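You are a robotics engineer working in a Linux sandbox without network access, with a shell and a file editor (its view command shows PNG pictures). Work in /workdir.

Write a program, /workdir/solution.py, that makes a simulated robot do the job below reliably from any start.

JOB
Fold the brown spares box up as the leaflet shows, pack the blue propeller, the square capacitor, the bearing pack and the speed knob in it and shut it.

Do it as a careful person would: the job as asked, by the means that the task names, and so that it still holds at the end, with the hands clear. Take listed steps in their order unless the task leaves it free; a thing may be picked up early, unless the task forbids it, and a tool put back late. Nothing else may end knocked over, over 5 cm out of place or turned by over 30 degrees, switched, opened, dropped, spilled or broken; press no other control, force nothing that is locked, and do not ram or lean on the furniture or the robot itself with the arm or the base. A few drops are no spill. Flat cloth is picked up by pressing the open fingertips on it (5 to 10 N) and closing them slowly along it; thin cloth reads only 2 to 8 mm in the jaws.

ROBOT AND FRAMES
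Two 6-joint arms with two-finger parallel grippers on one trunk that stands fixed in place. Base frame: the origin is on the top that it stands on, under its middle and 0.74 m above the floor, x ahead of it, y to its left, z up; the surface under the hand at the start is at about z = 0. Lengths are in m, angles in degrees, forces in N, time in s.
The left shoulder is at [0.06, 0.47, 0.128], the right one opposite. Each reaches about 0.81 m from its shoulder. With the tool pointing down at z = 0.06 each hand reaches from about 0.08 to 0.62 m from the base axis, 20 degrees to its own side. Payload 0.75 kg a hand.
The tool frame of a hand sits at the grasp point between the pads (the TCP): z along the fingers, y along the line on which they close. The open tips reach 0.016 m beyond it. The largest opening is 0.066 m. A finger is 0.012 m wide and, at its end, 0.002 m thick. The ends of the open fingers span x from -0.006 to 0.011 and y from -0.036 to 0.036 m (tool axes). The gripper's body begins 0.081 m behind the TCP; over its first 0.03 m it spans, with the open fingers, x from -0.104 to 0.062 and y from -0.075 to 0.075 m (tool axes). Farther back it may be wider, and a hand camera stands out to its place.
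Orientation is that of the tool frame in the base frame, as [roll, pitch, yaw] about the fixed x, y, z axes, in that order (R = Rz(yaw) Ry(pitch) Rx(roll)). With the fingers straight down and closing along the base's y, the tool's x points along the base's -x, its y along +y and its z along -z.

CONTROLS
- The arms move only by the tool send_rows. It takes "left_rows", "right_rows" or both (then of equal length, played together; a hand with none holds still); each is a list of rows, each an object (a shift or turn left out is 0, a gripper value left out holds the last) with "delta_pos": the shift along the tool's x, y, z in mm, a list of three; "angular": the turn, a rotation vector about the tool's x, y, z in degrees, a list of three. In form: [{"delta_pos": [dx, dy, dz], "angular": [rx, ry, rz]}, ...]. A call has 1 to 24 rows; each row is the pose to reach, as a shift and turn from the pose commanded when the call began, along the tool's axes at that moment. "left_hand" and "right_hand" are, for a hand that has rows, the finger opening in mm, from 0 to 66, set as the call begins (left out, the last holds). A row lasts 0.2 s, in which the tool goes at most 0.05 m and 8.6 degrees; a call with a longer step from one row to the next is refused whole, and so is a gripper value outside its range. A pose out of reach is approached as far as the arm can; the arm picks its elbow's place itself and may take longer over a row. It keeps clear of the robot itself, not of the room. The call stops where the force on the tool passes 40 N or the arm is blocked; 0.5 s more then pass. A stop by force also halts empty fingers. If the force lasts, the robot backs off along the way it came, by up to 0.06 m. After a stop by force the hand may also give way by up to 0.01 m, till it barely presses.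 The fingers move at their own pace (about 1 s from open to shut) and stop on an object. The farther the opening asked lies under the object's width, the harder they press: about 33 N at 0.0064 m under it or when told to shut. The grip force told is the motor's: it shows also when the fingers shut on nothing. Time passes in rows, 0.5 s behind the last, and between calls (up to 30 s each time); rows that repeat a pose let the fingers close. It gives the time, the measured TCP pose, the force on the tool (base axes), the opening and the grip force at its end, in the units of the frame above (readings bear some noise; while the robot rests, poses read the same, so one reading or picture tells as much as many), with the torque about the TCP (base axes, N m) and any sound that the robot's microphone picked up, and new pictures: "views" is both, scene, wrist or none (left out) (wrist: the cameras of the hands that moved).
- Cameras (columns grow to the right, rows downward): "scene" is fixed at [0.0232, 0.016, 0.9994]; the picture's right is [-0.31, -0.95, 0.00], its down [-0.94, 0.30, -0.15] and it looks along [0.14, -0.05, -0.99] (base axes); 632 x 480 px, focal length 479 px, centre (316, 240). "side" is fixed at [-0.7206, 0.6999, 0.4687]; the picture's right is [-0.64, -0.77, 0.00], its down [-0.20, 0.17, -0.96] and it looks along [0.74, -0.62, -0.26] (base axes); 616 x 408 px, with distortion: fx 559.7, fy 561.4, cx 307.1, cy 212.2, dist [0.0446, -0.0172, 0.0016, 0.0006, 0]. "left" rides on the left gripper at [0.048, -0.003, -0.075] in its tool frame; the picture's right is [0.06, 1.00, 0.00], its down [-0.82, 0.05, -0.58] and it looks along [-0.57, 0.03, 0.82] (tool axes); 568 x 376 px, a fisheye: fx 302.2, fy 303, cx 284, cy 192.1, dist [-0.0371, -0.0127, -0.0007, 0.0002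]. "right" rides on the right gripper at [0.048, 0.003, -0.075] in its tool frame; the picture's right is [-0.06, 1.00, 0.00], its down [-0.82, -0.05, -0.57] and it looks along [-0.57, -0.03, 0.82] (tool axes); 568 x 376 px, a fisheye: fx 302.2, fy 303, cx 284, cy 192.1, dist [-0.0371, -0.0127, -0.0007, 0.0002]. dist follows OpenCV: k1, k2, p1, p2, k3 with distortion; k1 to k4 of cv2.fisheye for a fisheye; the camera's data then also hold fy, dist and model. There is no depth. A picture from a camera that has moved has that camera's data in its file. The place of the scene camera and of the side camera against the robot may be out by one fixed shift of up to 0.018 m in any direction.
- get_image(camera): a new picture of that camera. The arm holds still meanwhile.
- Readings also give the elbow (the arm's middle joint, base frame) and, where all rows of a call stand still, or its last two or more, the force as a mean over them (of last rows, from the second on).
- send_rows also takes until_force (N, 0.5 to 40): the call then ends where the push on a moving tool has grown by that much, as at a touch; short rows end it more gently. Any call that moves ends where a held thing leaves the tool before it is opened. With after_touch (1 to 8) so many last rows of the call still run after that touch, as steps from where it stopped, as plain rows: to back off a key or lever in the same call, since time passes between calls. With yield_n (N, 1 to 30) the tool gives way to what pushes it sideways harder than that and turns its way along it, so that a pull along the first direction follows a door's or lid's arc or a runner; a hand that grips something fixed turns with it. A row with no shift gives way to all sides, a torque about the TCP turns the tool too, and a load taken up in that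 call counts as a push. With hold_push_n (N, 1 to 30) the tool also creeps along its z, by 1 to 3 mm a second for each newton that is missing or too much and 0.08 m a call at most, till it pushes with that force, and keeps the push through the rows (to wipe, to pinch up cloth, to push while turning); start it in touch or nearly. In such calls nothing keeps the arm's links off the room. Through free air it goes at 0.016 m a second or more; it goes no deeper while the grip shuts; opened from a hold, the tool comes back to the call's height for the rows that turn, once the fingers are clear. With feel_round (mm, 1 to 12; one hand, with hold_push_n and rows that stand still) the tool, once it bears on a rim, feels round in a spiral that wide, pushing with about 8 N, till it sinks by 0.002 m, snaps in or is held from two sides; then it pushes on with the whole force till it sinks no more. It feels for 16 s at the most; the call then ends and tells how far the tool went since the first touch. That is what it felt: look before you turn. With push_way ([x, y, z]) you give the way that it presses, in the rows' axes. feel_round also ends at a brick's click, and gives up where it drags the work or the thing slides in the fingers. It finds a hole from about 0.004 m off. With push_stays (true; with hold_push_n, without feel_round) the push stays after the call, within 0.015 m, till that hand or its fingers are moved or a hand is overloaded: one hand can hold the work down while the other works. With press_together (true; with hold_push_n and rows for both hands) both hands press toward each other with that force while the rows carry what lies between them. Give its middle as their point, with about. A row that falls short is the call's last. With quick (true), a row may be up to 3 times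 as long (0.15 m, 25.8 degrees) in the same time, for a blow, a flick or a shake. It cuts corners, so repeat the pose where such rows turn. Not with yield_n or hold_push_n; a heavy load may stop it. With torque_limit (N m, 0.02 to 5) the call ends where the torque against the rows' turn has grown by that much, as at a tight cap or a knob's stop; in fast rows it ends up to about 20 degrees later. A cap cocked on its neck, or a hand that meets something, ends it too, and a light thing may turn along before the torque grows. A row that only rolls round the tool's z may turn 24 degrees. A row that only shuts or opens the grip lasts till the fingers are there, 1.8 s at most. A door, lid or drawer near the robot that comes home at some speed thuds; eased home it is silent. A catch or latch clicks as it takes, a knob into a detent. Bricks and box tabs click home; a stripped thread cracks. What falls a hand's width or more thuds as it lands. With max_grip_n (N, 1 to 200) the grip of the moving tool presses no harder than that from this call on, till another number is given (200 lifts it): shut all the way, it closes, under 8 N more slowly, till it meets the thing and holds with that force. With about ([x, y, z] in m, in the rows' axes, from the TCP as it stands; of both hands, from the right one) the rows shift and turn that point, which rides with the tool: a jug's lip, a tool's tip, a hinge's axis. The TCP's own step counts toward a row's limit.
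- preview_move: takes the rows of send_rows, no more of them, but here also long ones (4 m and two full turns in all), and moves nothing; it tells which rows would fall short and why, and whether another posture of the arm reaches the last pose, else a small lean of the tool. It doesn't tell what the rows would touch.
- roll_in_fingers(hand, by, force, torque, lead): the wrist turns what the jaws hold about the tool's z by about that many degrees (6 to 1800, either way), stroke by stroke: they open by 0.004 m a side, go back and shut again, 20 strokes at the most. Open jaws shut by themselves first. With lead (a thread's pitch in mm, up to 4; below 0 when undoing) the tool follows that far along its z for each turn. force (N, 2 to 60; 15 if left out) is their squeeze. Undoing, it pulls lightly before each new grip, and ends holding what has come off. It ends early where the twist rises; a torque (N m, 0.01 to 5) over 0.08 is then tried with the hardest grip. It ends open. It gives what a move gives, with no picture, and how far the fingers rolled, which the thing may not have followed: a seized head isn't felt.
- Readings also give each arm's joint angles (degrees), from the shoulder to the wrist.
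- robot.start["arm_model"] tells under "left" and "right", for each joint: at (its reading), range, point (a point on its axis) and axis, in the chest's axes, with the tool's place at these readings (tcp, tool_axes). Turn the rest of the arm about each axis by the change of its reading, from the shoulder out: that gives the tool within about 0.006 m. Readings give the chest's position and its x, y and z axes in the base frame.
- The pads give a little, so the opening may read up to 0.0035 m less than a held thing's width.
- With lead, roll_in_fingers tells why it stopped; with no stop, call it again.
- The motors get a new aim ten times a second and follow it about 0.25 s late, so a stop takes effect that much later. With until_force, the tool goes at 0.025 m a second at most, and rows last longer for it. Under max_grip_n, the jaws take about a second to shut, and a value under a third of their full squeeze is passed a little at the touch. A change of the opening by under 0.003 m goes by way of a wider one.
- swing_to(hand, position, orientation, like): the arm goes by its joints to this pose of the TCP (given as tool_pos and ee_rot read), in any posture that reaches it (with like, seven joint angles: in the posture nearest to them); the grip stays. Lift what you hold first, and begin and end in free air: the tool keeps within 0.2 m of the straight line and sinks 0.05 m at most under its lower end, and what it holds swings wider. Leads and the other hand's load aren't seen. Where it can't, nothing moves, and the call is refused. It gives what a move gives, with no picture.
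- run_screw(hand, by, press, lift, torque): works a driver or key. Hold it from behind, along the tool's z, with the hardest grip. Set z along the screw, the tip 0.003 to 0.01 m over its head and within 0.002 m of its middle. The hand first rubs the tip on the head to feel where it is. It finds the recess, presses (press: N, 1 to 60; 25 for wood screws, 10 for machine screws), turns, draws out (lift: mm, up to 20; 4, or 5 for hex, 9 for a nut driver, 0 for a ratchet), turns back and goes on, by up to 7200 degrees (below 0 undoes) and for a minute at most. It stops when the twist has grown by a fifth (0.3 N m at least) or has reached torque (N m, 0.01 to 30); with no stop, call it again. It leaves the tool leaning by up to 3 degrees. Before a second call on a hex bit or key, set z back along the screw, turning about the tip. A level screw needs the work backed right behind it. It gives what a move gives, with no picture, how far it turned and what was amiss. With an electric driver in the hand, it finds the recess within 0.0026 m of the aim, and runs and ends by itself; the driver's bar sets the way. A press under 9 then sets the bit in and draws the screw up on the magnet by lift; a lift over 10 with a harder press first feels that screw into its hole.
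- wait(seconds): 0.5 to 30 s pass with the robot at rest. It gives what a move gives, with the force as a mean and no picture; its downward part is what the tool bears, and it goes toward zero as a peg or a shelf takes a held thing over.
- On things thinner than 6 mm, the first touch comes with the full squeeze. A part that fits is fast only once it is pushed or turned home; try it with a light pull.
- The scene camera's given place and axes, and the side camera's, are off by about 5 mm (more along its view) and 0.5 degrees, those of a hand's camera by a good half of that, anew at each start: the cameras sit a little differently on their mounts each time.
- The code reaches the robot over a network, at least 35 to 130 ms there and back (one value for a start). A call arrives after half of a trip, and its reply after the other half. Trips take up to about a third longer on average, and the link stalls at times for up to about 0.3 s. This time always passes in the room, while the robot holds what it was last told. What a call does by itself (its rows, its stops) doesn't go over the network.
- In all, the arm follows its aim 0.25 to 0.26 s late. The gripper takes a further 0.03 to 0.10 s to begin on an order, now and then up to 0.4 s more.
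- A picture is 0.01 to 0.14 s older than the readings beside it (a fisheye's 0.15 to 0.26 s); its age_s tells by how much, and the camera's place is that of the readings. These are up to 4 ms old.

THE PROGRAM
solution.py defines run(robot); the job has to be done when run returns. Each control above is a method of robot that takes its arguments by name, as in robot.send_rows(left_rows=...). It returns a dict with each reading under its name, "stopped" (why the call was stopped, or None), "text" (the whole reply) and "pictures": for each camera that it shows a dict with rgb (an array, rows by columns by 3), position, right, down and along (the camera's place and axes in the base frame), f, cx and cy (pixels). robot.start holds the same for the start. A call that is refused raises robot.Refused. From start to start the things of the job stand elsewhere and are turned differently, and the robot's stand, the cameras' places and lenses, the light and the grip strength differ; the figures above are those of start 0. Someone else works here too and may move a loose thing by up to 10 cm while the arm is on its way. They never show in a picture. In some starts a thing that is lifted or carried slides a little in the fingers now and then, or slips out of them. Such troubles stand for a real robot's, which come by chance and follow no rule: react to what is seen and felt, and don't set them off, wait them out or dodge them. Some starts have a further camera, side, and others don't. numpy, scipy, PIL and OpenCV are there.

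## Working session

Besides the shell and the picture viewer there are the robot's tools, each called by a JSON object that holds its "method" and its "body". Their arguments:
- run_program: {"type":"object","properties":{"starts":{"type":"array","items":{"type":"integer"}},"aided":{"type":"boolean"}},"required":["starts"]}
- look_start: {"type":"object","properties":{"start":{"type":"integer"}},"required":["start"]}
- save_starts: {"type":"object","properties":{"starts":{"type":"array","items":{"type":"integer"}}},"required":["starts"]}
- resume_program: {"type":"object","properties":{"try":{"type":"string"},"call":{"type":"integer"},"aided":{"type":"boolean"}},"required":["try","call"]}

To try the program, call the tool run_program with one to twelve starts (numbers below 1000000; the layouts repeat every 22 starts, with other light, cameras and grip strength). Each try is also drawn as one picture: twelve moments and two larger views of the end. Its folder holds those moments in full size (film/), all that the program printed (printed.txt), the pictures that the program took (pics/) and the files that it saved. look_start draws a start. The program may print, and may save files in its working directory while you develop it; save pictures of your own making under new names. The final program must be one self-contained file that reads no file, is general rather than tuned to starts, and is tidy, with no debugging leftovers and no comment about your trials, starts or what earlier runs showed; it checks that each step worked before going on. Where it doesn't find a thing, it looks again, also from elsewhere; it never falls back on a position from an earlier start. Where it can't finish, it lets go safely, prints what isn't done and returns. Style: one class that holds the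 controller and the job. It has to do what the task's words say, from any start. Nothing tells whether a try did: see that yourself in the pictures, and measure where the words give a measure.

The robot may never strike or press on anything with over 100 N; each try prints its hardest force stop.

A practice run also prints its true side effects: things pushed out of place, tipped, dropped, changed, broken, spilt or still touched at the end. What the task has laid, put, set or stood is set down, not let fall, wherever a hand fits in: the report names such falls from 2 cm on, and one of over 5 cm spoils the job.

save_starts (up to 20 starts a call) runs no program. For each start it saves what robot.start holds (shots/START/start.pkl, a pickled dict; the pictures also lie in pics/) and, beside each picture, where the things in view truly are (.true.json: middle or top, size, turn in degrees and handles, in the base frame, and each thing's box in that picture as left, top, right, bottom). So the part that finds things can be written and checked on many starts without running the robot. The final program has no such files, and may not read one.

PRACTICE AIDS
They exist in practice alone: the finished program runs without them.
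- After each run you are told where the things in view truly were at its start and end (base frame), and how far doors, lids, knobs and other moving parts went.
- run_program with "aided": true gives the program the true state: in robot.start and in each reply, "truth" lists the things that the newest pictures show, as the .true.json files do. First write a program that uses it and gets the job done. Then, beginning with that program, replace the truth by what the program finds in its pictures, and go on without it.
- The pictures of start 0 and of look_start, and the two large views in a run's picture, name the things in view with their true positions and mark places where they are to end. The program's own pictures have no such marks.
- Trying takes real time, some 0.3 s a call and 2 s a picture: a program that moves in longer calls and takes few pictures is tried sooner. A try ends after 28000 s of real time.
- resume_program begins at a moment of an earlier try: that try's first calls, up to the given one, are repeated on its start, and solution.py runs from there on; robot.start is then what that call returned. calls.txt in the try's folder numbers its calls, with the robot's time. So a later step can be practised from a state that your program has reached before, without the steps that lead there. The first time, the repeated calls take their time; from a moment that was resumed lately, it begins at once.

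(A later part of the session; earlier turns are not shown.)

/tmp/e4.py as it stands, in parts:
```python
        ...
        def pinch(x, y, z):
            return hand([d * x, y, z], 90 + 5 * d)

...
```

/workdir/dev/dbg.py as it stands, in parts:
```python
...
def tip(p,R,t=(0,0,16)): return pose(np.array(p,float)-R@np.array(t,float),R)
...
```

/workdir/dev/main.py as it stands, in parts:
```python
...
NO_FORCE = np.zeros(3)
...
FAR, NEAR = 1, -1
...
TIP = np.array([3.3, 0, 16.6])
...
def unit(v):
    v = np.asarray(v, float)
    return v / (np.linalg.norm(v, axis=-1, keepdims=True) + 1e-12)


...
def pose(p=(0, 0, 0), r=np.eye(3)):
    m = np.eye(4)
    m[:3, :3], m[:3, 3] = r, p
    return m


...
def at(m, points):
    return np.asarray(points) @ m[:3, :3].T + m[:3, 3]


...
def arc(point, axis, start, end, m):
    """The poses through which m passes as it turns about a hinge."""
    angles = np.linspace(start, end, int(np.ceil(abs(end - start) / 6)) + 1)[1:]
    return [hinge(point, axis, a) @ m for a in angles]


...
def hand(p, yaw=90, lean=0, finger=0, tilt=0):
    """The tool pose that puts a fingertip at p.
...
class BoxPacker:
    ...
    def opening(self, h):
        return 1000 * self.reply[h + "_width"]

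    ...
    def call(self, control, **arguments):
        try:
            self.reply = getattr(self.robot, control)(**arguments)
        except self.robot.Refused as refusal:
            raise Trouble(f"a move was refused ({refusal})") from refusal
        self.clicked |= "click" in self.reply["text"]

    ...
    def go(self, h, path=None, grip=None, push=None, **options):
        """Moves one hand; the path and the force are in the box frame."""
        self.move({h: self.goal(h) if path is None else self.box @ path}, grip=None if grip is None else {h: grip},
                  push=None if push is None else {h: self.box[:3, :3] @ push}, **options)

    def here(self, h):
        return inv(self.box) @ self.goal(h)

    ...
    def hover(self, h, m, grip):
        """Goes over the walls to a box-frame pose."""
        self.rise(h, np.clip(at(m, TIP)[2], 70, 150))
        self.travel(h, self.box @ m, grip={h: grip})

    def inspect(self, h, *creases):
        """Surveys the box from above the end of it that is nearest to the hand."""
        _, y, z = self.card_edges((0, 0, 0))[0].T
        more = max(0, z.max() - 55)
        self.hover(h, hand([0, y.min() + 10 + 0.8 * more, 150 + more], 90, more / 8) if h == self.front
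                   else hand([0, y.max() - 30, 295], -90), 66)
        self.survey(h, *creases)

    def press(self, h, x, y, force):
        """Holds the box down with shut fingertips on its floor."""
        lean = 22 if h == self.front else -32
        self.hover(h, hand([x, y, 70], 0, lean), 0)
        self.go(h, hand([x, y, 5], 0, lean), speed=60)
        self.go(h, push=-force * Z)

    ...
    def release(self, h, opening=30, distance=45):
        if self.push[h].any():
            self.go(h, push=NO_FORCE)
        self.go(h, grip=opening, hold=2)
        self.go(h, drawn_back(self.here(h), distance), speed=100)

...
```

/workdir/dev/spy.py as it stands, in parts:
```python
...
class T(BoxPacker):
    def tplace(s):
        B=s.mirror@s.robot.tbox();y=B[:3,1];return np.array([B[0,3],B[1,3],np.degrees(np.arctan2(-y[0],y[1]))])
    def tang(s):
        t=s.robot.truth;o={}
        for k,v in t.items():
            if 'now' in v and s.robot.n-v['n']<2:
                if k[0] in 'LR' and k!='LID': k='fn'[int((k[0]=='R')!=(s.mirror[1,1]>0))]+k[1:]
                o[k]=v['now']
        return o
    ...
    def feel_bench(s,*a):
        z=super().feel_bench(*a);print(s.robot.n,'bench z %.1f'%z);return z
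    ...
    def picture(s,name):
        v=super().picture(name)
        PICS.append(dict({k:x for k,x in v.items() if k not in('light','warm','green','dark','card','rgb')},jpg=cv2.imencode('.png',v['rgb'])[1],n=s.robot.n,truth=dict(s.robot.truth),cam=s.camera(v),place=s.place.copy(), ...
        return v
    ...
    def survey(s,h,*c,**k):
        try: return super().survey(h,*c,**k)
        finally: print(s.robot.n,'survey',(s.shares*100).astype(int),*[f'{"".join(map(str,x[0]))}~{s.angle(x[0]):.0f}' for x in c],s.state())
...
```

```bash
cd /workdir && sed -n 1130,1496p solution.py
```

```text
        self.pause(5)
        self.go(self.front, [self.under_front(30, 68), hand([68, -205, 40], 0, 40)], speed=80)
        self.release(self.back)
        self.inspect(self.front, ("front", 25, 0, 60))

    def raise_front(self, number):
        h = self.front
        self.inspect(h, ("front", self.angle("front"), 0, 80))
        if self.angle("front") < 14:
            self.scoop_front(number)
        self.press(self.back, 0, 55, 20)
        self.hover(h, hand([40, -200, 100], 0, 40), 0)
        self.go(h, [hand([40, -195, 8], 0, 40), *map(self.under_front, (6, 20, 40, 60, 75, 90))], speed=70)
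        self.pause(6)
        self.go(h, [self.under_front(70), self.under_front(40), hand([40, -190, 50], 0, 40)], speed=80)
        self.inspect(h, ("front", 45, 0, 80))
        return self.angle("front") > 37

    def crease_rim(self, number):
        """Bends the rim beforehand, in slightly open jaws, so that rolling it will not force the front wall in."""
        def forked(front, roll, opening=10):
            return hand(at(self.panel("front", front=front), [0, -121, 3]), 0, 90 - front - roll, opening / 2)

        h = self.front
        if number:
            self.inspect(h, ("front", 45, 0, 80), ("rim", 0, 0, 70))
            self.press(self.back, 0, 55, 20)
        start = self.angle("front"), self.angle("rim")
        self.hover(h, drawn_back(forked(*start, 0), 80), 36)
        self.go(h, forked(*start, 0), speed=60)
        self.go(h, forked(*start), grip=10, hold=3)
        self.go(h, [forked(*angles) for angles in np.linspace(start, [22, 97], 10)])
        self.pause(SETTING_TIME)
        self.go(h, forked(26, 54))
        self.release(h, 30, 70)
        self.inspect(h, ("front", 28, 0, 80), ("rim", 48, 0, 70))
        return self.angle("rim") > 25

    def roll_inner_wall(self):
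        """One finger backs the front wall, while the other rolls the inner wall over the ears and draws it in.

        If the inner wall's edge sticks on the floor, the wrist rocks to lift it.
        """
        h = self.front
        self.hover(h, hand([0, -205, 85], 0, 30, -24), 48)
        self.go(h, [hand([0, y, z], 0, lean, -24) for y, z, lean in
                    ((-205, 26, 30), (-180, 22, 32), (-160, 30, 38), (-106, 27, 48), (-83, 42, 48))], speed=55)
        for y, z, lean, roll in ((-83, 42, 35, 65), (-83, 38, 18, 90), (-86, 33, 5, 112)):
            self.go(h, hand([0, y, z], 0, lean, -24), spin=25, push=rot(X, -roll) @ Y * 5)
        for roll in (122, 133, 144, 154):
            spot = at(self.panel("inner", front=90, rim=95, inner=roll - 95), [0, -170, 0])
            width = spot[1] + 82
            self.go(h, grip=width, hold=1)
            self.go(h, hand(spot, 0, -3, width / 2), speed=40, push=-6 * np.sin(np.radians(roll)) * Z)
        self.go(h, hand([0, -69, 14], 0, -3), speed=30)
        for _ in range(3):
            self.go(h, hand([0, -75, 11], 0, -2), speed=30, grip=0, hold=4, push=NO_FORCE)
            self.pause(4)
            if self.opening(h) < 12:
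                break
            self.go(h, hand([0, -73, 14], 0, 10), speed=30, hold=2)
        self.expect_card(h, "the rolled front wall", 3)

    def seat_rim(self):
        """Presses the rolled wall's tabs home and tells whether its rim is then at the right height."""
        self.hover(self.front, hand([0, -73, 70], 90), 20)
        self.go(self.front, hand([0, -73, 53], 90), speed=40)
        self.go(self.front, push=-25 * Z, hold=8)
        return 48 < self.tip(self.front)[2] < 54

    def lock_front_wall(self, number):
        """Rolls the wall, strokes it downward until its tabs click, and presses them home."""
        h, self.clicked = self.front, False
        if number:
            self.inspect(h, ("front", 50, 10, 90), ("rim", 50, 0, 90))
            self.press(self.back, 0, 55, 20)
        if self.angle("front") < 80:
            self.roll_inner_wall()
            for width in itertools.takewhile(lambda _: not self.clicked, (7.5, 6.5, 5.5)):
                self.go(h, grip=12, hold=3)
                self.go(h, hand([0, -75.8, 30], 0), speed=30)
                self.go(h, grip=width, hold=3)
                self.go(h, hand([0, -75.8, 22], 0), speed=10, push=-16 * Z)
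                self.go(h, hand([0, -75.8, 28], 0), push=NO_FORCE)
            self.go(h, grip=30, hold=3)
        seated = self.seat_rim()
        for name in ("rim", "inner", ("side", FAR), ("side", NEAR)):
            self.fold[name][0] = 89.5
        self.inspect(h, ("front", 90, 40, 90))
        return seated and self.angle("front") > 80

    def finish_front_wall(self):
        self.persist(self.crease_rim, "the inner wall does not bend")
        self.persist(self.lock_front_wall, "the inner wall does not lock")

    def fold_back_ears(self):
        def fold(_):
            self.inspect(self.front)
            self.clasp(-55 * d)
            folded = self.fold_ear(self.back, d, BACK)
            self.release(self.front)
            return folded

        self.hover(self.back, hand([0, 200, 100], 0), 66)
        for d in (FAR, NEAR):
            self.persist(fold, "a back ear does not stay in")

    # ------------------------------------------------------------------ the lid

    def inspect_lid(self, *creases):
        self.inspect(self.back, ("back", self.angle("back"), 0, 70), ("lid", self.angle("lid"), 0, 70), *creases)
        return self.angle("back"), self.angle("lid")

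    def inspect_tray(self, *creases):
        self.hover(self.back, ABOVE_LID, 66)
        self.inspect(self.front, *creases)

    def shift_box(self, place):
        """Takes hold of the front wall and slides the box to a place."""
        self.inspect_tray()
        self.clasp(0)
        self.go(self.front, push=NO_FORCE)
        m, self.place = self.here(self.front), place.copy()
        self.go(self.front, m, speed=40, spin=10)
        self.go(self.front, push=-10 * Z)
        self.survey(self.front)

    def raise_back(self, number):
        """The front hand tips the box forward; the back hand takes the flap and pulls the back wall up, taut."""
        def tipped(angle):
            return hinge([0, -80.7, 0], X, angle)

        def flap(tip, back, lag=0):
            return tipped(tip) @ self.panel("lid", back=back, lid=0) @ hand([0, 296, 1.5], 0, -90 - lag)

        def floor(tip, z):
            return tipped(tip) @ hand([0, 25, z], 0, 25 - tip)

        f, h = self.front, self.back
        slope = np.clip(np.dot(self.inspect_lid(), [1, 0.8]), 0, 34)
        tip = 34 - slope
        self.shift_box(LID_PLACES[NEAR])
        self.travel(h, self.box @ hand([0, 300, 200], 0, -10))
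        self.go(h, drawn_back(flap(tip, slope - 2), 45))
        self.go(f, [tipped(a) @ self.here(f) for a in np.linspace(0, tip, 7)], spin=20)
        self.go(h, flap(tip, slope - 2), speed=60)
        self.go(h, grip=0, hold=5)
        self.expect_card(h, "the flap")
        self.release(f)
        self.go(f, floor(tip, 60), grip=0)
        self.go(f, floor(tip, 5), speed=60)
        stages = np.linspace([tip, slope], [0, 44], 7)
        self.move({f: [self.box @ floor(t, 3) for t, _ in stages], h: [self.box @ flap(*stage) for stage in stages]},
                  speed=25, push={f: -4 * Z, h: self.box[:3, :3] @ [0, 3, 3]})
        self.go(f, push=-18 * Z)
        for back in (62, 81, 100):
            self.go(h, [flap(0, back - 9, 8), flap(0, back, 10)], push=rot(X, back + 15) @ Y * 6)
        self.pause(SETTING_TIME)
        self.go(h, [flap(0, back) for back in (90, 80, 70, 60, 53)], push=NO_FORCE)
        self.release(h, 50, 50)
        self.rise(f)
        self.fold["back"][0], self.fold["lid"][0] = 44, 8
        return self.inspect_lid()[0] > 30

    def steady(self, place):
        """Has the front hand hold the box down at a place where the back hand has room for its work."""
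        if not self.push[self.front].any():
            self.inspect_tray()
        if (abs(self.place - place) > [8, 12, 2.5]).any():
            self.shift_box(place)
            self.release(self.front)
        if not self.push[self.front].any():
            self.press(self.front, 0, 25, 18)

    def turn_wing(self, d, number):
        """Grips a wing's outer corner from beyond the lid and rolls it in."""
        h, wing, corner = self.back, ("wing", d), np.array([d * 112, 247, 1.5])
        self.steady(LID_PLACES[d])
        self.inspect_lid((wing, self.angle(wing), 0, 100))
        lid, crease = self.panel("lid"), ([d * 81.7, 0, 1.5], -d * Y)
        m = hinge(corner, Z, -22 * d) @ hand(corner, 90 - 90 * d, -90)
        first = self.panel(wing) @ m
        self.go(h, [ABOVE_LID, pose(70 * lid[:3, 2]) @ drawn_back(first, 60), drawn_back(first, 50)], grip=50)
        self.go(h, first, speed=70)
        self.go(h, grip=0, hold=5)
        self.expect_card(h, "the wing")
        self.go(h, lid @ arc(*crease, self.angle(wing), 159 + number, m))
        self.pause(SETTING_TIME)
        self.go(h, lid @ arc(*crease, 159 + number, 94, m))
        self.release(h, 30, 70)
        self.go(h, ABOVE_LID)
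        self.inspect_lid((wing, 92, 0, 100))
        return self.angle(wing) > 86

    def fold_wings(self):
        for d in (FAR, NEAR):
            self.persist(lambda number: self.turn_wing(d, number), "a wing does not stay in")

    def fold_flap(self, number):
        """Turns the flap in.  It is left short of square, so that it will spring against the front wall."""
        self.steady(LID_PLACES[NEAR])
        h, back, m = self.back, self.inspect_lid(("flap", self.angle("flap"), 0, 90))[0], hand([0, 299, 1.5], 0, -90)

        def behind(back, flap, lean, opening):
            return hand(at(self.panel("flap", back=back, flap=flap), [0, 302, 0]), 0, lean, opening / 2)

        self.go(h, [ABOVE_LID, self.panel("flap") @ drawn_back(m, 60)], grip=60)
        self.go(h, self.panel("flap") @ m, speed=70)
        self.go(h, grip=0, hold=5)
        self.expect_card(h, "the flap")
        self.go(h, [self.panel("flap", back=b, flap=f) @ m for b, f in np.linspace([back, self.angle("flap")], [22, 88], 12)])
        self.go(h, behind(24, 100, 10, 14), grip=14)
        self.go(h, behind(28, 110, -5, 50), grip=50, hold=2)
        self.go(h, [behind(30, f, -5, 50) for f in (120, 130, 138 + 4 * number)], speed=40)
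        self.pause(SETTING_TIME)
        self.go(h, [behind(32, f, -5, 50) for f in (110, 80, 60)], speed=40)
        self.release(h, 50, 50)
        self.stand_by(h)
        self.inspect(self.front, ("back", 30, 0, 70), ("flap", 76, 0, 100))
        return self.angle("flap") > 62

    def is_packed(self, name):
        """Whether a spare was last seen near its place in the box, clear of where the wings and the flap go."""
        m, spare = inv(self.box) @ lying(*self.spares[name]), SPARES[name]
        outline = at(m, np.insert(spare["outline"], 2, 0, 1))
        return (abs(outline) < [82, 70, 1]).all() and np.linalg.norm(m[:2, 3] - spare["goal"][:2]) < 20

    def pack(self, name):
        h, spare = self.front, SPARES[name]
        self.inspect(h)
        self.locate(name)
        if self.is_packed(name):
            return True
        start = at(inv(self.box), self.spares[name] * [1, 1, 0])
        inside = (abs(start) < [86, 79, 1]).all()
        grasp = self.best_grasp(name, upright=True, least_room=0 if inside else 7)
        if grasp is None:
            self.park(name, self.work_room([self.place]))
            return False
        held, (x, y, yaw) = self.pick(name, grasp), spare["goal"]
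        m = min((pose(3 * Z) @ lying(x, y, yaw + turn) @ held for turn in range(0, 360, spare["period"])),
                key=lambda m: abs(turn_of(inv(m) @ hand(Z, spare["hand"]))[2]))
        outside = -97 - spare["radius"]
        way = [pose([-0.3 * x, back, up]) @ m for back, up in ((outside - y, 33), (outside - y, 59), (-0.3 * y, 59))]
        if start[1] > outside:
            way.insert(0, pose([0, outside - start[1], 36]) @ self.here(h))
        self.carry(name, self.box @ ([m] if inside else [*way, m]))
        self.rise(h, 110)
        self.locate(name)
        return self.is_packed(name)

    def pack_spares(self):
        for name in SPARES:
            self.persist(lambda _: self.pack(name), f"the {name} is not in the box", 8)

    def astride(self, lid, gap=3):
        """Open jaws with one fingertip on the lid and the other behind the upright back wall."""
        p = at(self.panel("lid", back=90, lid=lid), [0, 184 - lid / 15, 0])
        return hand(p, 0, -np.degrees(np.arccos((80.6 + gap - p[1]) / 66)), -33)

    @staticmethod
    def before(*points, opening=0):
        """Front-hand poses that put the upper fingertip at these (y, z), pointing at the front of the box."""
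        return [hand([0, y, z], 0, 52, opening / 2) for y, z in points]

    def lid_turn(self):
        """How far the lid has come round from lying open; 180 is shut."""
        return self.angle("back") + self.angle("lid")

    def swing_lid(self):
        """The back hand brings the back wall up and the lid most of the way over, and ends astride them."""
        def behind(back, lid, radius, lean, opening=0):
            return hand(at(self.panel("lid", back=back, lid=lid), [0, 127.1 + radius, 0]), 0, lean, -opening / 2)

        h, back = self.back, min(self.angle("back"), 30)
        if self.lid_turn() < 75:
            self.go(h, grip=0)
            self.go(h, [behind(back, -10, 175, -24), behind(back, -10, 135, -40)])
            self.go(h, [behind(60, 10, 125, -40), behind(85, 12, 115, -35), behind(88, 28, 80, -37)], speed=70)
            self.go(h, behind(90, 40, 45, -38, 66), speed=50, grip=66)
        else:
            self.go(h, [hand([0, 175, 170], 0, -30, -33), hand([0, 140, 80], 0, -48, -33)])
        self.go(h, [self.astride(44, 10), self.astride(53), self.astride(62)], speed=35)

    def tuck_flap(self):
        """The front hand sees how high the lid stands, pushes the middle of the flap in and leads it past the rim."""
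        f, h = self.front, self.back
        self.go(f, self.before((-105, 35)), speed=50, grip=0)
        self.go(h, self.astride(69), speed=20, push=-2 * Z, hold=2)
        self.fold["back"][0], self.fold["lid"][0] = 90, max(69, self.lid_turn() - 90)
        self.fit([self.picture(f)], [(self.fold["lid"], 4)], (40, 24, 12, 6))
        _, y, z = at(self.panel("lid"), [0, 275, 1.5])
        z = max(z - 20, 56)
        self.go(f, self.before((-103, z), (y - 3, z)), speed=30, push=3 * Y)
        self.move({f: self.box @ self.before((-68, 56)), h: self.box @ self.astride(83, 1)}, speed=20)
        self.go(f, self.before((-75, 59), (-100, 80)), push=NO_FORCE)

    def shut_lid(self, number):
        """Shuts the lid from wherever it stands; while it is wide open, the front hand holds the box by the rim."""
        f, h = self.front, self.back
        if not number:
            self.inspect_tray()
            self.seat_rim()
        elif self.is_shut():
            return True
        elif self.lid_turn() < 145:
            self.inspect_tray(("back", 48, 10, 60), ("lid", 42, 0, 70))
        self.hover(h, ABOVE_LID, 66)
        self.hover(f, *self.before((-120, 100)), 10)
        if self.lid_turn() < 145:
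            self.go(f, self.before((-110, 80), (-86, 55), (-75, 55), (-75, 51), opening=10), speed=30)
            self.go(f, push=-16 * Z)
            self.swing_lid()
            self.go(f, push=NO_FORCE)
            self.go(f, self.before((-85, 55), (-100, 60), opening=10), speed=50)
        else:
            self.swing_lid()
        self.tuck_flap()
        self.go(h, self.astride(90, 1), speed=20, push=-4 * Z)
        if self.tip(h)[2] > at(self.here(h), TIP)[2] + 3 + 2 * number:
            raise Trouble("the lid does not go down")
        self.pause(15)
        self.hover(h, ABOVE_LID, 66)
        self.pause(8)
        return self.is_shut()

    def is_shut(self):
        """Looks at the lid from the front and then, more closely, along its top."""
        self.fold["flap"][0] = 86
        self.inspect(self.front, ("back", 88, 20, 90), ("lid", 92, 0, 90))
        if self.lid_turn() > 160:
            self.hover(self.back, hand([0, 140, 60], -90, -25), 66)
            self.survey(self.back, ("lid", 92, 70, 90))
        return self.lid_turn() > 177

    # ------------------------------------------------------------------ the job

    def steps(self):
        return [("find the flat box", self.get_bearings),
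                ("make room for it", lambda: self.persist(self.clear_bench, "the spares could not be cleared away", 5)),
                ("slide it between the arms", self.position_blank),
                ("fold the sides up", self.fold_sides),
                ("fold the front ears in", self.fold_front_ears),
                ("fold the front wall up", lambda: self.persist(self.raise_front, "the front wall does not come up")),
                ("roll the inner wall in", self.finish_front_wall),
                ("fold the back ears in", self.fold_back_ears),
                ("fold the back wall up", lambda: self.persist(self.raise_back, "the back wall does not come up")),
                ("fold the wings in", self.fold_wings),
                ("fold the flap in", lambda: self.persist(self.fold_flap, "the flap does not stay in")),
                ("pack the spares", self.pack_spares),
                ("shut the lid", lambda: self.persist(self.shut_lid, "the lid does not stay shut")),
                ("take the hands away", self.stand_back)]

    def run(self):
        steps = self.steps()
        for i, (_, step) in enumerate(steps):
            try:
                step()
            except Trouble as trouble:
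                print(f"Stopped, because {trouble}. Not done: {'; '.join(what for what, _ in steps[i:])}.")
                break
        for h in HANDS:
            self.let_go(h)


def run(robot):
    BoxPacker(robot).run()
```

```bash
cd /workdir && tools/m "0,3,watch=['pinch_side']"
```

```text
(no output)
```

{"method": "run_program", "body": {"starts": [193,195], "aided": true}}

```text
start 193: the program ran to its end; ended at 1249 s after 1141 calls; force stops 0; side effects: none; picture: runs/125_start193/film.png
truly, at the start (base frame, m): brown spares box middle [0.211, -0.105, 0.002], turned 172.0 degrees; blue propeller middle [0.131, 0.176, 0.01], turned -124.0 degrees; brown spares box inside top [0.211, -0.106, 0.003], turned 172.0 degrees; square capacitor middle [0.067, 0.334, 0.009], turned 177.0 degrees; bearing pack middle [0.029, 0.096, 0.009], turned -82.0 degrees; speed knob middle [0.234, 0.317, 0.009], turned 130.0 degrees; brown spares box wall top middle [0.228, 0.025, 0.002], turned to -0.0 degrees (shut 90.0, open 0.0); brown spares box inner wall middle [0.232, 0.052, 0.002], turned to 0.0 degrees (shut 90.0, open 0.0); brown spares box front wall middle [0.225, -0.002, 0.002], turned to -0.0 degrees (shut 90.0, open 0.0); brown spares box left front ear middle [0.335, -0.015, 0.002], turned to -0.0 degrees (shut 90.0, open 0.0); brown spares box left side middle [0.321, -0.119, 0.002], turned to 0.0 degrees (shut 90.0, open 0.0); brown spares box right front ear middle [0.116, 0.014, 0.002], turned to -0.0 degrees (shut 90.0, open 0.0); brown spares box right side middle [0.101, -0.09, 0.002], turned to 0.0 degrees (shut 90.0, open 0.0); leaflet middle [0.491, -0.162, 0.133], turned -87.0 degrees; brown spares box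 back wall middle [0.197, -0.207, 0.002], turned to -0.0 degrees (shut 90.0, open 0.0); brown spares box left back ear middle [0.307, -0.221, 0.002], turned to 0.0 degrees (shut 90.0, open 0.0)
truly, at the end (base frame, m): brown spares box middle [0.173, -0.022, 0.002], turned 174.0 degrees; blue propeller middle [0.319, 0.3, 0.01], turned -122.0 degrees; brown spares box inside top [0.173, -0.023, 0.003], turned 174.0 degrees; square capacitor middle [0.067, 0.334, 0.009], turned 177.0 degrees; bearing pack middle [0.177, 0.306, 0.009], turned -140.0 degrees; speed knob middle [0.234, 0.317, 0.009], turned 130.0 degrees; brown spares box back wall middle [0.162, -0.124, 0.002], turned to -0.0 degrees (shut 90.0, open 0.0); brown spares box right front ear middle [0.075, 0.095, 0.002], turned to 0.2 degrees (shut 90.0, open 0.0); brown spares box left back ear middle [0.253, -0.134, 0.025], turned to -0.8 degrees (shut 90.0, open 0.0); brown spares box wall top middle [0.187, 0.108, 0.002], turned to -0.1 degrees (shut 90.0, open 0.0); brown spares box inner wall middle [0.19, 0.135, 0.002], turned to 0.0 degrees (shut 90.0, open 0.0); brown spares box front wall middle [0.184, 0.081, 0.002], turned to 0.2 degrees (shut 90.0, open 0.0); brown spares box right back ear middle [0.052, -0.112, 0.002], turned to 0.4 degrees (shut 90.0, open 0.0); brown spares box left side middle [0.263, -0.031, 0.025], turned to 80.1 degrees (shut 90.0, open 0.0); brown spares box lid middle [0.151, -0.222, 0.002], turned to 0.0 degrees (shut 90.0, open 0.0); brown spares box right side middle [0.063, -0.01, 0.002], turned to 0.1 degrees (shut 90.0, open 0.0)
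truly, parts that move: brown spares box wall top turns from 90 (shut) to 0 (open) degrees: -0 at the start, -0.1 to -0 on the way, -0.1 at the end; brown spares box inner wall turns from 90 (shut) to 0 (open) degrees: 0 at the start, 0 to 0.2 on the way, 0 at the end; brown spares box front wall turns from 90 (shut) to 0 (open) degrees: -0 at the start, -0.1 to 0.6 on the way, 0.2 at the end; brown spares box left front ear turns from 90 (shut) to 0 (open) degrees: -0 at the start, -4.3 to 3.6 on the way, -0.8 at the end; brown spares box left side turns from 90 (shut) to 0 (open) degrees: 0 at the start, 0 to 136.6 on the way, 80.1 at the end; brown spares box right front ear turns from 90 (shut) to 0 (open) degrees: -0 at the start, -0.1 to 7 on the way, 0.2 at the end; brown spares box right side turns from 90 (shut) to 0 (open) degrees: 0 at the start, 0 to 14.6 on the way, 0.1 at the end; brown spares box back wall turns from 90 (shut) to 0 (open) degrees: -0 at the start, -0 to 0.3 on the way, -0 at the end

start 195: the program ran to its end; ended at 816 s after 713 calls; force stops 0; side effects: none; picture: runs/125_start195/film.png
truly, at the start (base frame, m): brown spares box middle [0.171, -0.1, 0.002], turned 157.0 degrees; blue propeller middle [0.342, 0.261, 0.01], turned 103.0 degrees; brown spares box inside top [0.171, -0.101, 0.003], turned 157.0 degrees; square capacitor middle [0.369, 0.151, 0.009], turned -81.0 degrees; bearing pack middle [0.066, 0.211, 0.009], turned -20.0 degrees; speed knob middle [0.152, 0.255, 0.009], turned 121.0 degrees; leaflet middle [0.461, -0.124, 0.133], turned -97.0 degrees; brown spares box left front ear middle [0.315, -0.047, 0.002], turned to -0.0 degrees (shut 90.0, open 0.0); brown spares box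 left side middle [0.273, -0.144, 0.002], turned to 0.0 degrees (shut 90.0, open 0.0); brown spares box wall top middle [0.224, 0.02, 0.002], turned to -0.0 degrees (shut 90.0, open 0.0); brown spares box inner wall middle [0.234, 0.045, 0.002], turned to 0.0 degrees (shut 90.0, open 0.0); brown spares box front wall middle [0.213, -0.005, 0.002], turned to -0.0 degrees (shut 90.0, open 0.0); brown spares box left back ear middle [0.232, -0.238, 0.002], turned to 0.0 degrees (shut 90.0, open 0.0); brown spares box right front ear middle [0.112, 0.041, 0.002], turned to -0.0 degrees (shut 90.0, open 0.0); marker pen middle [0.53, 0.4, 0.009], turned -78.0 degrees; brown spares box back wall middle [0.13, -0.194, 0.002], turned to -0.0 degrees (shut 90.0, open 0.0)
truly, at the end (base frame, m): brown spares box middle [0.208, 0.0, 0.002], turned 154.0 degrees; blue propeller middle [0.344, 0.298, 0.01], turned 114.0 degrees; brown spares box inside top [0.207, -0.002, 0.003], turned 154.0 degrees; square capacitor middle [0.266, 0.301, 0.009], turned -83.0 degrees; bearing pack middle [0.177, 0.314, 0.009], turned -20.0 degrees; speed knob middle [0.065, 0.272, 0.009], turned 122.0 degrees; brown spares box back wall middle [0.163, -0.093, 0.002], turned to -0.0 degrees (shut 90.0, open 0.0); brown spares box left front ear middle [0.353, 0.046, 0.003], turned to 0.9 degrees (shut 90.0, open 0.0); brown spares box wall top middle [0.265, 0.117, 0.002], turned to -0.0 degrees (shut 90.0, open 0.0); brown spares box inner wall middle [0.277, 0.142, 0.002], turned to 0.1 degrees (shut 90.0, open 0.0); brown spares box front wall middle [0.253, 0.093, 0.002], turned to 0.2 degrees (shut 90.0, open 0.0); brown spares box left back ear middle [0.262, -0.141, 0.003], turned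 to 0.4 degrees (shut 90.0, open 0.0); brown spares box lid middle [0.12, -0.181, 0.002], turned to 0.0 degrees (shut 90.0, open 0.0); brown spares box left side middle [0.307, -0.049, 0.002], turned to 1.9 degrees (shut 90.0, open 0.0); brown spares box right back ear middle [0.064, -0.044, 0.002], turned to 0.3 degrees (shut 90.0, open 0.0); brown spares box left lid wing middle [0.209, -0.228, 0.002], turned to 0.2 degrees (shut 90.0, open 0.0)
truly, parts that move: brown spares box left front ear turns from 90 (shut) to 0 (open) degrees: -0 at the start, -0 to 3.7 on the way, 0.9 at the end; brown spares box left side turns from 90 (shut) to 0 (open) degrees: 0 at the start, 0 to 15.3 on the way, 1.9 at the end; brown spares box wall top turns from 90 (shut) to 0 (open) degrees: -0 at the start, -0.2 to -0 on the way, -0 at the end; brown spares box inner wall turns from 90 (shut) to 0 (open) degrees: 0 at the start, 0 to 0.3 on the way, 0.1 at the end; brown spares box front wall turns from 90 (shut) to 0 (open) degrees: -0 at the start, -0.1 to 0.6 on the way, 0.2 at the end; brown spares box left back ear turns from 90 (shut) to 0 (open) degrees: 0 at the start, 0 to 0.4 on the way, 0.4 at the end; brown spares box right front ear turns from 90 (shut) to 0 (open) degrees: -0 at the start, -0 to -0 on the way, 0 at the end; brown spares box back wall turns from 90 (shut) to 0 (open) degrees: -0 at the start, -0 to 0.2 on the way, -0 at the end
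```

```bash
cd /workdir && cp dev/main_v9.py solution.py; grep -n "==" runs/125_start19*/out.txt; sed -n '/== 2/,$p' runs/125_start193/out.txt | cut -c1-170 | head -90
```

```text
runs/125_start193/out.txt:3:== 0 find the flat box @52 t=70 real=46
runs/125_start193/out.txt:12:== 1 make room for it @178 t=230 real=154
runs/125_start193/out.txt:18:== 2 slide it between the arms @288 t=395 real=264
runs/125_start195/out.txt:4:== 0 find the flat box @52 t=70 real=49
runs/125_start195/out.txt:19:== 1 make room for it @177 t=218 real=141
runs/125_start195/out.txt:25:== 2 slide it between the arms @287 t=384 real=253
== 2 slide it between the arms @288 t=395 real=264
293 survey [97 96] side1~-0 err [ 4.6 -3.9 -0.8] 
302 pinch_side:1049 tip [ 114.3 -144.3   30.6] d [ 0.3 -0.3  0.6] w 43.9 F2 err [ 4.6 -3.9 -0.8] 
305 survey [93 96] err [ 4.3 -4.  -0.7] 
307 bench z -0.5
310 pinch_side:1052 tip [ 109.1 -132.7    0.7] d [-0.3  0.3  0.2] w 43.9 F4 err [ 4.3 -4.  -0.7] 
313 pinch_side:1054 tip [ 109.6 -131.1   -0.1] d [0.1 1.9 0.4] w 43.8 F6 err [ 4.3 -4.  -0.7] 
316 pinch_side:1055 tip [ 108.8 -132.1   -0.3] d [-0.7  0.9  0.2] w 37.0 F6 err [ 4.8 -4.1 -0.6] 
   TEXT 317 ['stopped in row 3 (left hand): the held thing left the tool; the commanded pose is now the '] fold_sides:1102/fold_side:1074/pinch_side:1060 [-1.6, 2.2, -1.1
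Trying again, because the ear has slipped out [fold_sides:1102/fold_side:1074/pinch_side:1060].
331 survey [97 95] side1~-0 err [ 5.  -4.  -0.7] 
340 pinch_side:1049 tip [ 114.5 -143.9   30.5] d [0.5 0.1 0.5] w 43.9 F1 err [ 5.1 -4.  -0.7] 
343 survey [93 95] err [ 4.7 -4.2 -0.6] 
345 bench z -0.4
348 pinch_side:1052 tip [ 109.  -133.8    1.2] d [-0.5  0.7  0.5] w 43.9 F4 err [ 4.7 -4.2 -0.6] 
351 pinch_side:1054 tip [ 109.3 -132.1   -0.3] d [-0.2  2.4  0.1] w 43.9 F4 err [ 4.7 -4.2 -0.6] 
354 pinch_side:1055 tip [ 108.8 -132.6   -0.5] d [-0.7  1.9 -0.1] w 36.6 F7 err [ 4.9 -4.2 -0.6] 
357 pinch_side:1060 tip [ 105.6 -135.     5.1] d [-3.3 -0.5 -1.7] w 25.8 F3 err [ 1.1 -3.9 -2.9] 
360 paused tip [ 104.5 -132.9    5.8] d [-4.4  1.6 -0.9] w 0.0 F3 err [ 1.1 -3.9 -2.9] 
Trying again, because the ear is not between the fingers [fold_sides:1102/fold_side:1074/pinch_side:1059].
374 survey [97 95] side1~-1 err [ 4.9 -4.1 -0.8] 
383 pinch_side:1049 tip [ 114.  -144.3   29.8] d [-0.  -0.3 -0.2] w 44.5 F2 err [ 4.9 -4.1 -0.8] 
386 survey [93 95] err [ 4.6 -3.9 -0.8] 
388 bench z -0.4
391 pinch_side:1052 tip [ 109.1 -131.5    0.9] d [-0.4  0.   0.3] w 44.4 F5 err [ 4.6 -3.9 -0.8] 
394 pinch_side:1054 tip [ 109.3 -130.1   -0.4] d [-0.2  1.4  0. ] w 44.2 F6 err [ 4.6 -3.9 -0.8] 
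397 pinch_side:1055 tip [ 109.1 -130.8   -0.2] d [-0.4  0.7  0.2] w 37.6 F6 err [ 4.9 -3.9 -0.6] 
400 pinch_side:1060 tip [ 108.9 -131.7    5.6] d [-0.  -0.2 -1.1] w 36.9 F5 err [ 4.9 -4.  -0.6] fS=15
403 paused tip [ 108.8 -131.9    6. ] d [-0.1 -0.4 -0.7] w 36.9 F7 err [ 4.9 -3.9 -0.6] 
   TEXT 404 ['stopped in row 3 (left hand): the held thing left the tool; the commanded pose is now the '] fold_sides:1102/fold_side:1074/pinch_side:1060 [-3.0, 3.2, 0.3]
Trying again, because the ear has slipped out [fold_sides:1102/fold_side:1074/pinch_side:1060].
408 anchor left [-1.5  1.1  4.8] 0.8s fold_sides:1102/let_go:458
412 anchor right [-0.3 -0.4  3.1] 0.8s fold_sides:1102/let_go:458
418 survey [97 95] side1~-1 err [ 5.1 -4.2 -0.7] fS=0
427 pinch_side:1049 tip [ 113.3 -144.4   31.1] d [-0.7 -0.4  1.1] w 43.9 F2 err [ 5.2 -4.2 -0.7] 
430 survey [93 95] err [ 4.8 -4.2 -0.7] 
432 bench z -0.4
435 pinch_side:1052 tip [ 108.9 -133.1    0.7] d [-0.6 -0.1  0.1] w 43.9 F5 err [ 4.8 -4.2 -0.7] 
438 pinch_side:1054 tip [ 109.6 -130.3   -0.1] d [0.1 2.7 0.3] w 43.8 F5 err [ 4.8 -4.2 -0.7] 
441 pinch_side:1055 tip [ 109.  -130.9   -0.2] d [-0.5  2.1  0.2] w 37.6 F8 err [ 5.2 -4.1 -0.6] 
444 pinch_side:1060 tip [ 108.4 -132.5    6. ] d [-0.6  0.5 -0.7] w 36.6 F8 err [ 5.2 -4.2 -0.6] fS=14
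447 paused tip [ 108.3 -132.5    6.4] d [-0.6  0.5 -0.3] w 36.4 F7 err [ 5.2 -4.2 -0.6] 
   TEXT 448 ['stopped in row 3 (left hand): the held thing left the tool; the commanded pose is now the '] fold_sides:1102/fold_side:1074/pinch_side:1060 [-1.2, 1.4, -0.8
Trying again, because the ear has slipped out [fold_sides:1102/fold_side:1074/pinch_side:1060].
452 anchor left [-0.7  1.2  2.9] 0.8s fold_sides:1102/let_go:458
462 survey [97 96] side1~-0 err [ 5.2 -4.3 -0.8] fS=0
471 pinch_side:1049 tip [ 114.4 -144.5   30.6] d [ 0.4 -0.5  0.6] w 43.9 F2 err [ 5.2 -4.2 -0.8] 
474 survey [93 96] err [ 5.1 -4.2 -0.7] 
476 bench z -0.4
479 pinch_side:1052 tip [ 108.9 -134.4    1. ] d [-0.6  0.1  0.4] w 43.9 F5 err [ 5.1 -4.2 -0.7] 
482 pinch_side:1054 tip [ 109.4 -132.2   -0.3] d [-0.1  2.3  0.1] w 43.7 F4 err [ 5.1 -4.2 -0.7] 
485 pinch_side:1055 tip [ 108.5 -132.6   -0.5] d [-1.   1.9 -0.1] w 36.7 F8 err [ 5.5 -4.3 -0.5] 
488 pinch_side:1060 tip [ 108.2 -133.8    5.7] d [-0.8  0.7 -1. ] w 36.0 F7 err [ 5.5 -4.4 -0.6] fS=14
491 paused tip [ 108.1 -134.     6.3] d [-0.9  0.5 -0.4] w 35.8 F6 err [ 5.5 -4.4 -0.6] 
   TEXT 492 ['stopped in row 3 (left hand): the held thing left the tool; the commanded pose is now the '] fold_sides:1102/fold_side:1074/pinch_side:1060 [-2.7, 4.4, -0.3
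Trying again, because the ear has slipped out [fold_sides:1102/fold_side:1074/pinch_side:1060].
496 anchor left [-0.9  0.   5.8] 0.8s fold_sides:1102/let_go:458
506 survey [97 97] side1~-1 err [ 5.3 -4.4 -0.8] fS=0
515 pinch_side:1049 tip [ 114.3 -144.2   31.4] d [ 0.3 -0.2  1.4] w 43.9 F2 err [ 5.4 -4.3 -0.8] 
518 survey [93 96] err [ 5.  -4.3 -0.8] 
520 bench z -0.1
523 pinch_side:1052 tip [ 108.8 -130.6    1.4] d [-0.7  0.9  0.5] w 43.9 F5 err [ 5.  -4.3 -0.8] 
526 pinch_side:1054 tip [ 108.9 -130.    -0.1] d [-0.6  1.5  0. ] w 43.7 F6 err [ 5.  -4.3 -0.8] 
529 pinch_side:1055 tip [ 109.1 -130.7   -0.3] d [-0.4  0.8 -0.2] w 37.8 F8 err [ 5.4 -4.4 -0.6] 
532 pinch_side:1060 tip [ 108.5 -131.4    5.6] d [-0.4  0.1 -1.4] w 37.0 F7 err [ 5.4 -4.4 -0.6] fS=15
535 paused tip [ 108.5 -131.6    6. ] d [-0.4 -0.1 -0.9] w 37.0 F7 err [ 5.5 -4.3 -0.6] 
   TEXT 536 ['stopped in row 3 (left hand): the held thing left the tool; the commanded pose is now the '] fold_sides:1102/fold_side:1074/pinch_side:1060 [-3.1, 3.1, -0.1
Trying again, because the ear has slipped out [fold_sides:1102/fold_side:1074/pinch_side:1060].
540 anchor left [-2.9  2.6  4.4] 0.8s fold_sides:1102/let_go:458
544 anchor right [ 1.  -1.2  3.9] 0.8s fold_sides:1102/let_go:458
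550 survey [97 97] side1~-0 err [ 5.3 -4.4 -0.8] fS=0
559 pinch_side:1049 tip [ 113.6 -143.8   31.1] d [-0.4  0.2  1.1] w 43.9 F2 err [ 5.5 -4.3 -0.7] 
562 survey [93 97] err [ 5.  -4.3 -0.7] 
564 bench z -0.3
567 pinch_side:1052 tip [ 109.1 -132.4    1.5] d [-0.4  0.6  0.8] w 43.9 F5 err [ 5.1 -4.3 -0.7] 
570 pinch_side:1054 tip [ 109.3 -131.2   -0. ] d [-0.2  1.8  0.3] w 43.7 F4 err [ 5.1 -4.3 -0.7] 
573 pinch_side:1055 tip [ 108.7 -131.7   -0.2] d [-0.8  1.3  0.1] w 37.4 F8 err [ 5.6 -4.2 -0.5] 
576 pinch_side:1060 tip [ 108.4 -132.8    5.8] d [-0.6  0.2 -1. ] w 36.6 F8 err [ 5.6 -4.2 -0.5] fS=15
579 paused tip [ 108.3 -132.9    6.4] d [-0.7  0.1 -0.4] w 36.4 F7 err [ 5.6 -4.2 -0.5] 
   TEXT 580 ['stopped in row 3 (left hand): the held thing left the tool; the commanded pose is now the '] fold_sides:1102/fold_side:1074/pinch_side:1060 [-1.5, 3.5, -0.4
Trying again, because the ear has slipped out [fold_sides:1102/fold_side:1074/pinch_side:1060].
584 anchor left [-1.8  1.5  4.2] 0.9s fold_sides:1102/let_go:458
588 anchor right [ 1.  -2.   3.7] 0.9s fold_sides:1102/let_go:458
594 survey [97 97] side1~1 err [ 5.2 -4.2 -0.7] fS=1
603 pinch_side:1049 tip [ 114.8 -145.    31. ] d [ 0.8 -1.   1. ] w 43.9 F2 err [ 5.4 -4.2 -0.8] 
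606 survey [93 97] err [ 5.4 -4.5 -0.8] 
608 bench z 0.0
611 pinch_side:1052 tip [ 108.9 -133.4    1.5] d [-0.5  1.1  0.4] w 43.9 F6 err [ 5.4 -4.5 -0.8] 
614 pinch_side:1054 tip [ 110.3 -132.1   -0.1] d [ 0.8  2.4 -0.1] w 43.9 F6 err [ 5.4 -4.5 -0.8] 
617 pinch_side:1055 tip [ 109.  -132.2   -0.3] d [-0.5  2.3 -0.3] w 36.7 F6 err [ 5.6 -4.4 -0.7] 
```

```bash
cd /workdir
cat >> dev/spy.py <<'E'
def pinch3(F=10,y=-133,hx=15,st=(0,17,26,35,44),T=4,down=3,yaw=5,lift=.3,tries=1,fz=0):
    def f(s):
        h=s.front
        for d in (FAR,NEAR):
          for _ in range(tries):
            BoxPacker.inspect(s,h);s.press(s.back,hx*d,55,20)
            ear=lambda x,y,z:hand([d*x,y,z],90+yaw*d)
            s.hover(h,ear(114,-144,70),44);s.go(h,ear(114,-144,30));BoxPacker.survey(s,h);p0=s.tplace()
            z=BoxPacker.feel_bench(s,h,ear(114,-144,0))
            s.go(h,[ear(114,-144,z+1.8),ear(109,-142,z+1.8),ear(109,-137,z+1.5),ear(109.5,y,z+1)],speed=15,push=-d*X)
            m=ear(109.5,y,z)
            s.go(h,m,push=-down*Z);s.go(h,grip=0,hold=6);k='fS' if d>0 else 'nS'
            out=f"RES d{d} tip{s.tip(h)-[0,0,z]} w{s.opening(h):.1f} G{s.reply[h+'_gripper_force']}"
            P=F*unit([(hx-109)*d,55-y,0])
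            s.go(h,push=P-down*Z,hold=1);out+=f" pushed{s.tip(h)-[0,0,z]} w{s.opening(h):.1f}"
            cr,m=([d*86.5,0,1.5],-d*Y),pose(lift*Z)@m
            try:
                for a,b in itertools.pairwise(st):
                    s.go(h,arc(*cr,a,b,m),push=P+fz*Z,carrying='ear');s.call("wait",seconds=T);s.picture(h);A=s.tang()
                    out+=f"\n    -> w{s.opening(h):.1f} side {A.get(k)} ear {A.get(k[0]+'FE')} d{s.tip(h)-at(s.here(h),TIP)} box{s.tplace()-p0}"
                s.go(h,arc(*cr,st[-1],27,m),push=NO_FORCE)
            except Trouble as t: out+=' SLIP '+str(t)[:30]
            s.release(h,42,40);s.picture(h);r=s.tang().get(k);print(out,'rest',r)
            if r and r>5: break
    return f
E
grep -n "FE\|'LS'\|short" dev/dbg.py | head; tools/m "3,2,load='125_start193',extra=pinch3(10)"
```

```text
5:SHORT={'left side':'LS','right side':'RS','left front ear':'LFE','right front ear':'RFE','left back ear':'LBE','right back ear':'RBE','front wall':'FW','wall top':'WT','inner wall':'IW','back wall':'BW','lid':'LID','lid flap':'FL','left lid wing':'LW','right lid wing':'RW'}
7:TREE=dict(RS=('box',-Y),LS=('box',Y),RFE=('RS',-X),LFE=('LS',-X),RBE=('RS',X),LBE=('LS',X),FW=('box',-X),WT=('FW',-X),IW=('WT',-X),BW=('box',X),LID=('BW',X),FL=('LID',X),RW=('LID',-Y),LW=('LID',Y))
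```

{"method": "resume_program", "body": {"try": "125_start193", "call": 288, "aided": true}}

```text
start 193: the program ran to its end; ended at 488 s after 67 calls; force stops 0; side effects: spares box is still touched; picture: runs/126_start193/film.png
truly, at the start (base frame, m): brown spares box middle [0.211, -0.105, 0.002], turned 172.0 degrees; blue propeller middle [0.131, 0.176, 0.01], turned -124.0 degrees; brown spares box inside top [0.211, -0.106, 0.003], turned 172.0 degrees; square capacitor middle [0.067, 0.334, 0.009], turned 177.0 degrees; bearing pack middle [0.029, 0.096, 0.009], turned -82.0 degrees; speed knob middle [0.234, 0.317, 0.009], turned 130.0 degrees; brown spares box wall top middle [0.228, 0.025, 0.002], turned to -0.0 degrees (shut 90.0, open 0.0); brown spares box inner wall middle [0.232, 0.052, 0.002], turned to 0.0 degrees (shut 90.0, open 0.0); brown spares box front wall middle [0.225, -0.002, 0.002], turned to -0.0 degrees (shut 90.0, open 0.0); brown spares box left front ear middle [0.335, -0.015, 0.002], turned to -0.0 degrees (shut 90.0, open 0.0); brown spares box left side middle [0.321, -0.119, 0.002], turned to 0.0 degrees (shut 90.0, open 0.0); brown spares box right front ear middle [0.116, 0.014, 0.002], turned to -0.0 degrees (shut 90.0, open 0.0); brown spares box right side middle [0.101, -0.09, 0.002], turned to 0.0 degrees (shut 90.0, open 0.0); leaflet middle [0.491, -0.162, 0.133], turned -87.0 degrees; brown spares box back wall middle [0.197, -0.207, 0.002], turned to -0.0 degrees (shut 90.0, open 0.0); brown spares box left back ear middle [0.307, -0.221, 0.002], turned to 0.0 degrees (shut 90.0, open 0.0)
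truly, at the end (base frame, m): brown spares box middle [0.182, 0.036, 0.001], turned 175.0 degrees; blue propeller middle [0.319, 0.3, 0.01], turned -122.0 degrees; brown spares box inside top [0.182, 0.034, 0.003], turned 175.0 degrees; square capacitor middle [0.067, 0.334, 0.009], turned 177.0 degrees; bearing pack middle [0.177, 0.306, 0.009], turned -140.0 degrees; speed knob middle [0.234, 0.317, 0.009], turned 130.0 degrees; brown spares box back wall middle [0.174, -0.067, 0.001], turned to 0.2 degrees (shut 90.0, open 0.0); brown spares box right front ear middle [0.082, 0.149, 0.011], turned to 0.8 degrees (shut 90.0, open 0.0); brown spares box wall top middle [0.192, 0.166, 0.002], turned to -0.1 degrees (shut 90.0, open 0.0); brown spares box inner wall middle [0.195, 0.193, 0.002], turned to 0.2 degrees (shut 90.0, open 0.0); brown spares box front wall middle [0.19, 0.139, 0.002], turned to 0.1 degrees (shut 90.0, open 0.0); brown spares box right back ear middle [0.066, -0.058, 0.01], turned to 0.2 degrees (shut 90.0, open 0.0); brown spares box right side middle [0.074, 0.044, 0.011], turned to 22.0 degrees (shut 90.0, open 0.0); brown spares box left back ear middle [0.284, -0.075, 0.003], turned to 0.1 degrees (shut 90.0, open 0.0); brown spares box lid middle [0.166, -0.165, 0.002], turned to -0.2 degrees (shut 90.0, open 0.0); brown spares box left side middle [0.292, 0.027, 0.003], turned to 4.7 degrees (shut 90.0, open 0.0)
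truly, parts that move: brown spares box wall top turns from 90 (shut) to 0 (open) degrees: -0 at the start, -0.1 to -0 on the way, -0.1 at the end; brown spares box inner wall turns from 90 (shut) to 0 (open) degrees: 0 at the start, 0 to 0.2 on the way, 0.2 at the end; brown spares box front wall turns from 90 (shut) to 0 (open) degrees: -0 at the start, -0.1 to 0.1 on the way, 0.1 at the end; brown spares box left front ear turns from 90 (shut) to 0 (open) degrees: -0 at the start, -0 to 1.1 on the way, 0.6 at the end; brown spares box left side turns from 90 (shut) to 0 (open) degrees: 0 at the start, 0 to 16.9 on the way, 4.7 at the end; brown spares box right front ear turns from 90 (shut) to 0 (open) degrees: -0 at the start, -0 to 5.6 on the way, 0.8 at the end; brown spares box right side turns from 90 (shut) to 0 (open) degrees: 0 at the start, 0 to 42.8 on the way, 22 at the end; brown spares box back wall turns from 90 (shut) to 0 (open) degrees: -0 at the start, -0 to 0.2 on the way, 0.2 at the end
```

```bash
cd /workdir && cp dev/main_v9.py solution.py; cat runs/126*/out.txt | cut -c1-200
```

```text
293 survey [97 96] err [ 4.7 -4.1 -0.8] 
   TEXT 313 ['stopped in row 3 (left hand): the held thing left the tool; the commanded pose is now the ']  [-0.1, -0.4, 0.4] [-0.7, -0.8, 2.3]
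RES d1 tip[ 108.5 -132.6    0.4] w36.7 G20.3 pushed[ 108.5 -132.5    0.5] w36.7
    -> w36.7 side 16.9 ear 1.1 d[-0.9  0.8  0.9] box[-0.6  0.4 -0.1] SLIP the ear has slipped out [] rest 4.6
322 survey [94 95] err [ 5.3 -3.9 -0.7] fS=5
RES d-1 tip[-109.7 -131.    -0. ] w37.4 G20.8 pushed[-109.6 -131.1   -0. ] w37.4
    -> w36.6 side 17.0 ear 3.6 d[0.5 2.1 2.4] box[-0.3  0.1 -0.4]
    -> w36.6 side 25.1 ear 3.8 d[0.5 2.1 2.1] box[-0.1  0.4 -0.6]
    -> w36.4 side 34.0 ear 4.7 d[1.2 2.4 2.8] box[-0.   0.5 -0.5]
    -> w36.4 side 42.8 ear 5.6 d[2.3 2.4 2.9] box[-0.   0.6 -0.6] rest 22.0
```

```bash
cd /workdir && tools/m "3,2,load='125_start195',extra=pinch3(10,y=-132,fz=-1,st=(0,18,22,26,31,37,44),T=4)"
```

```text
(no output)
```

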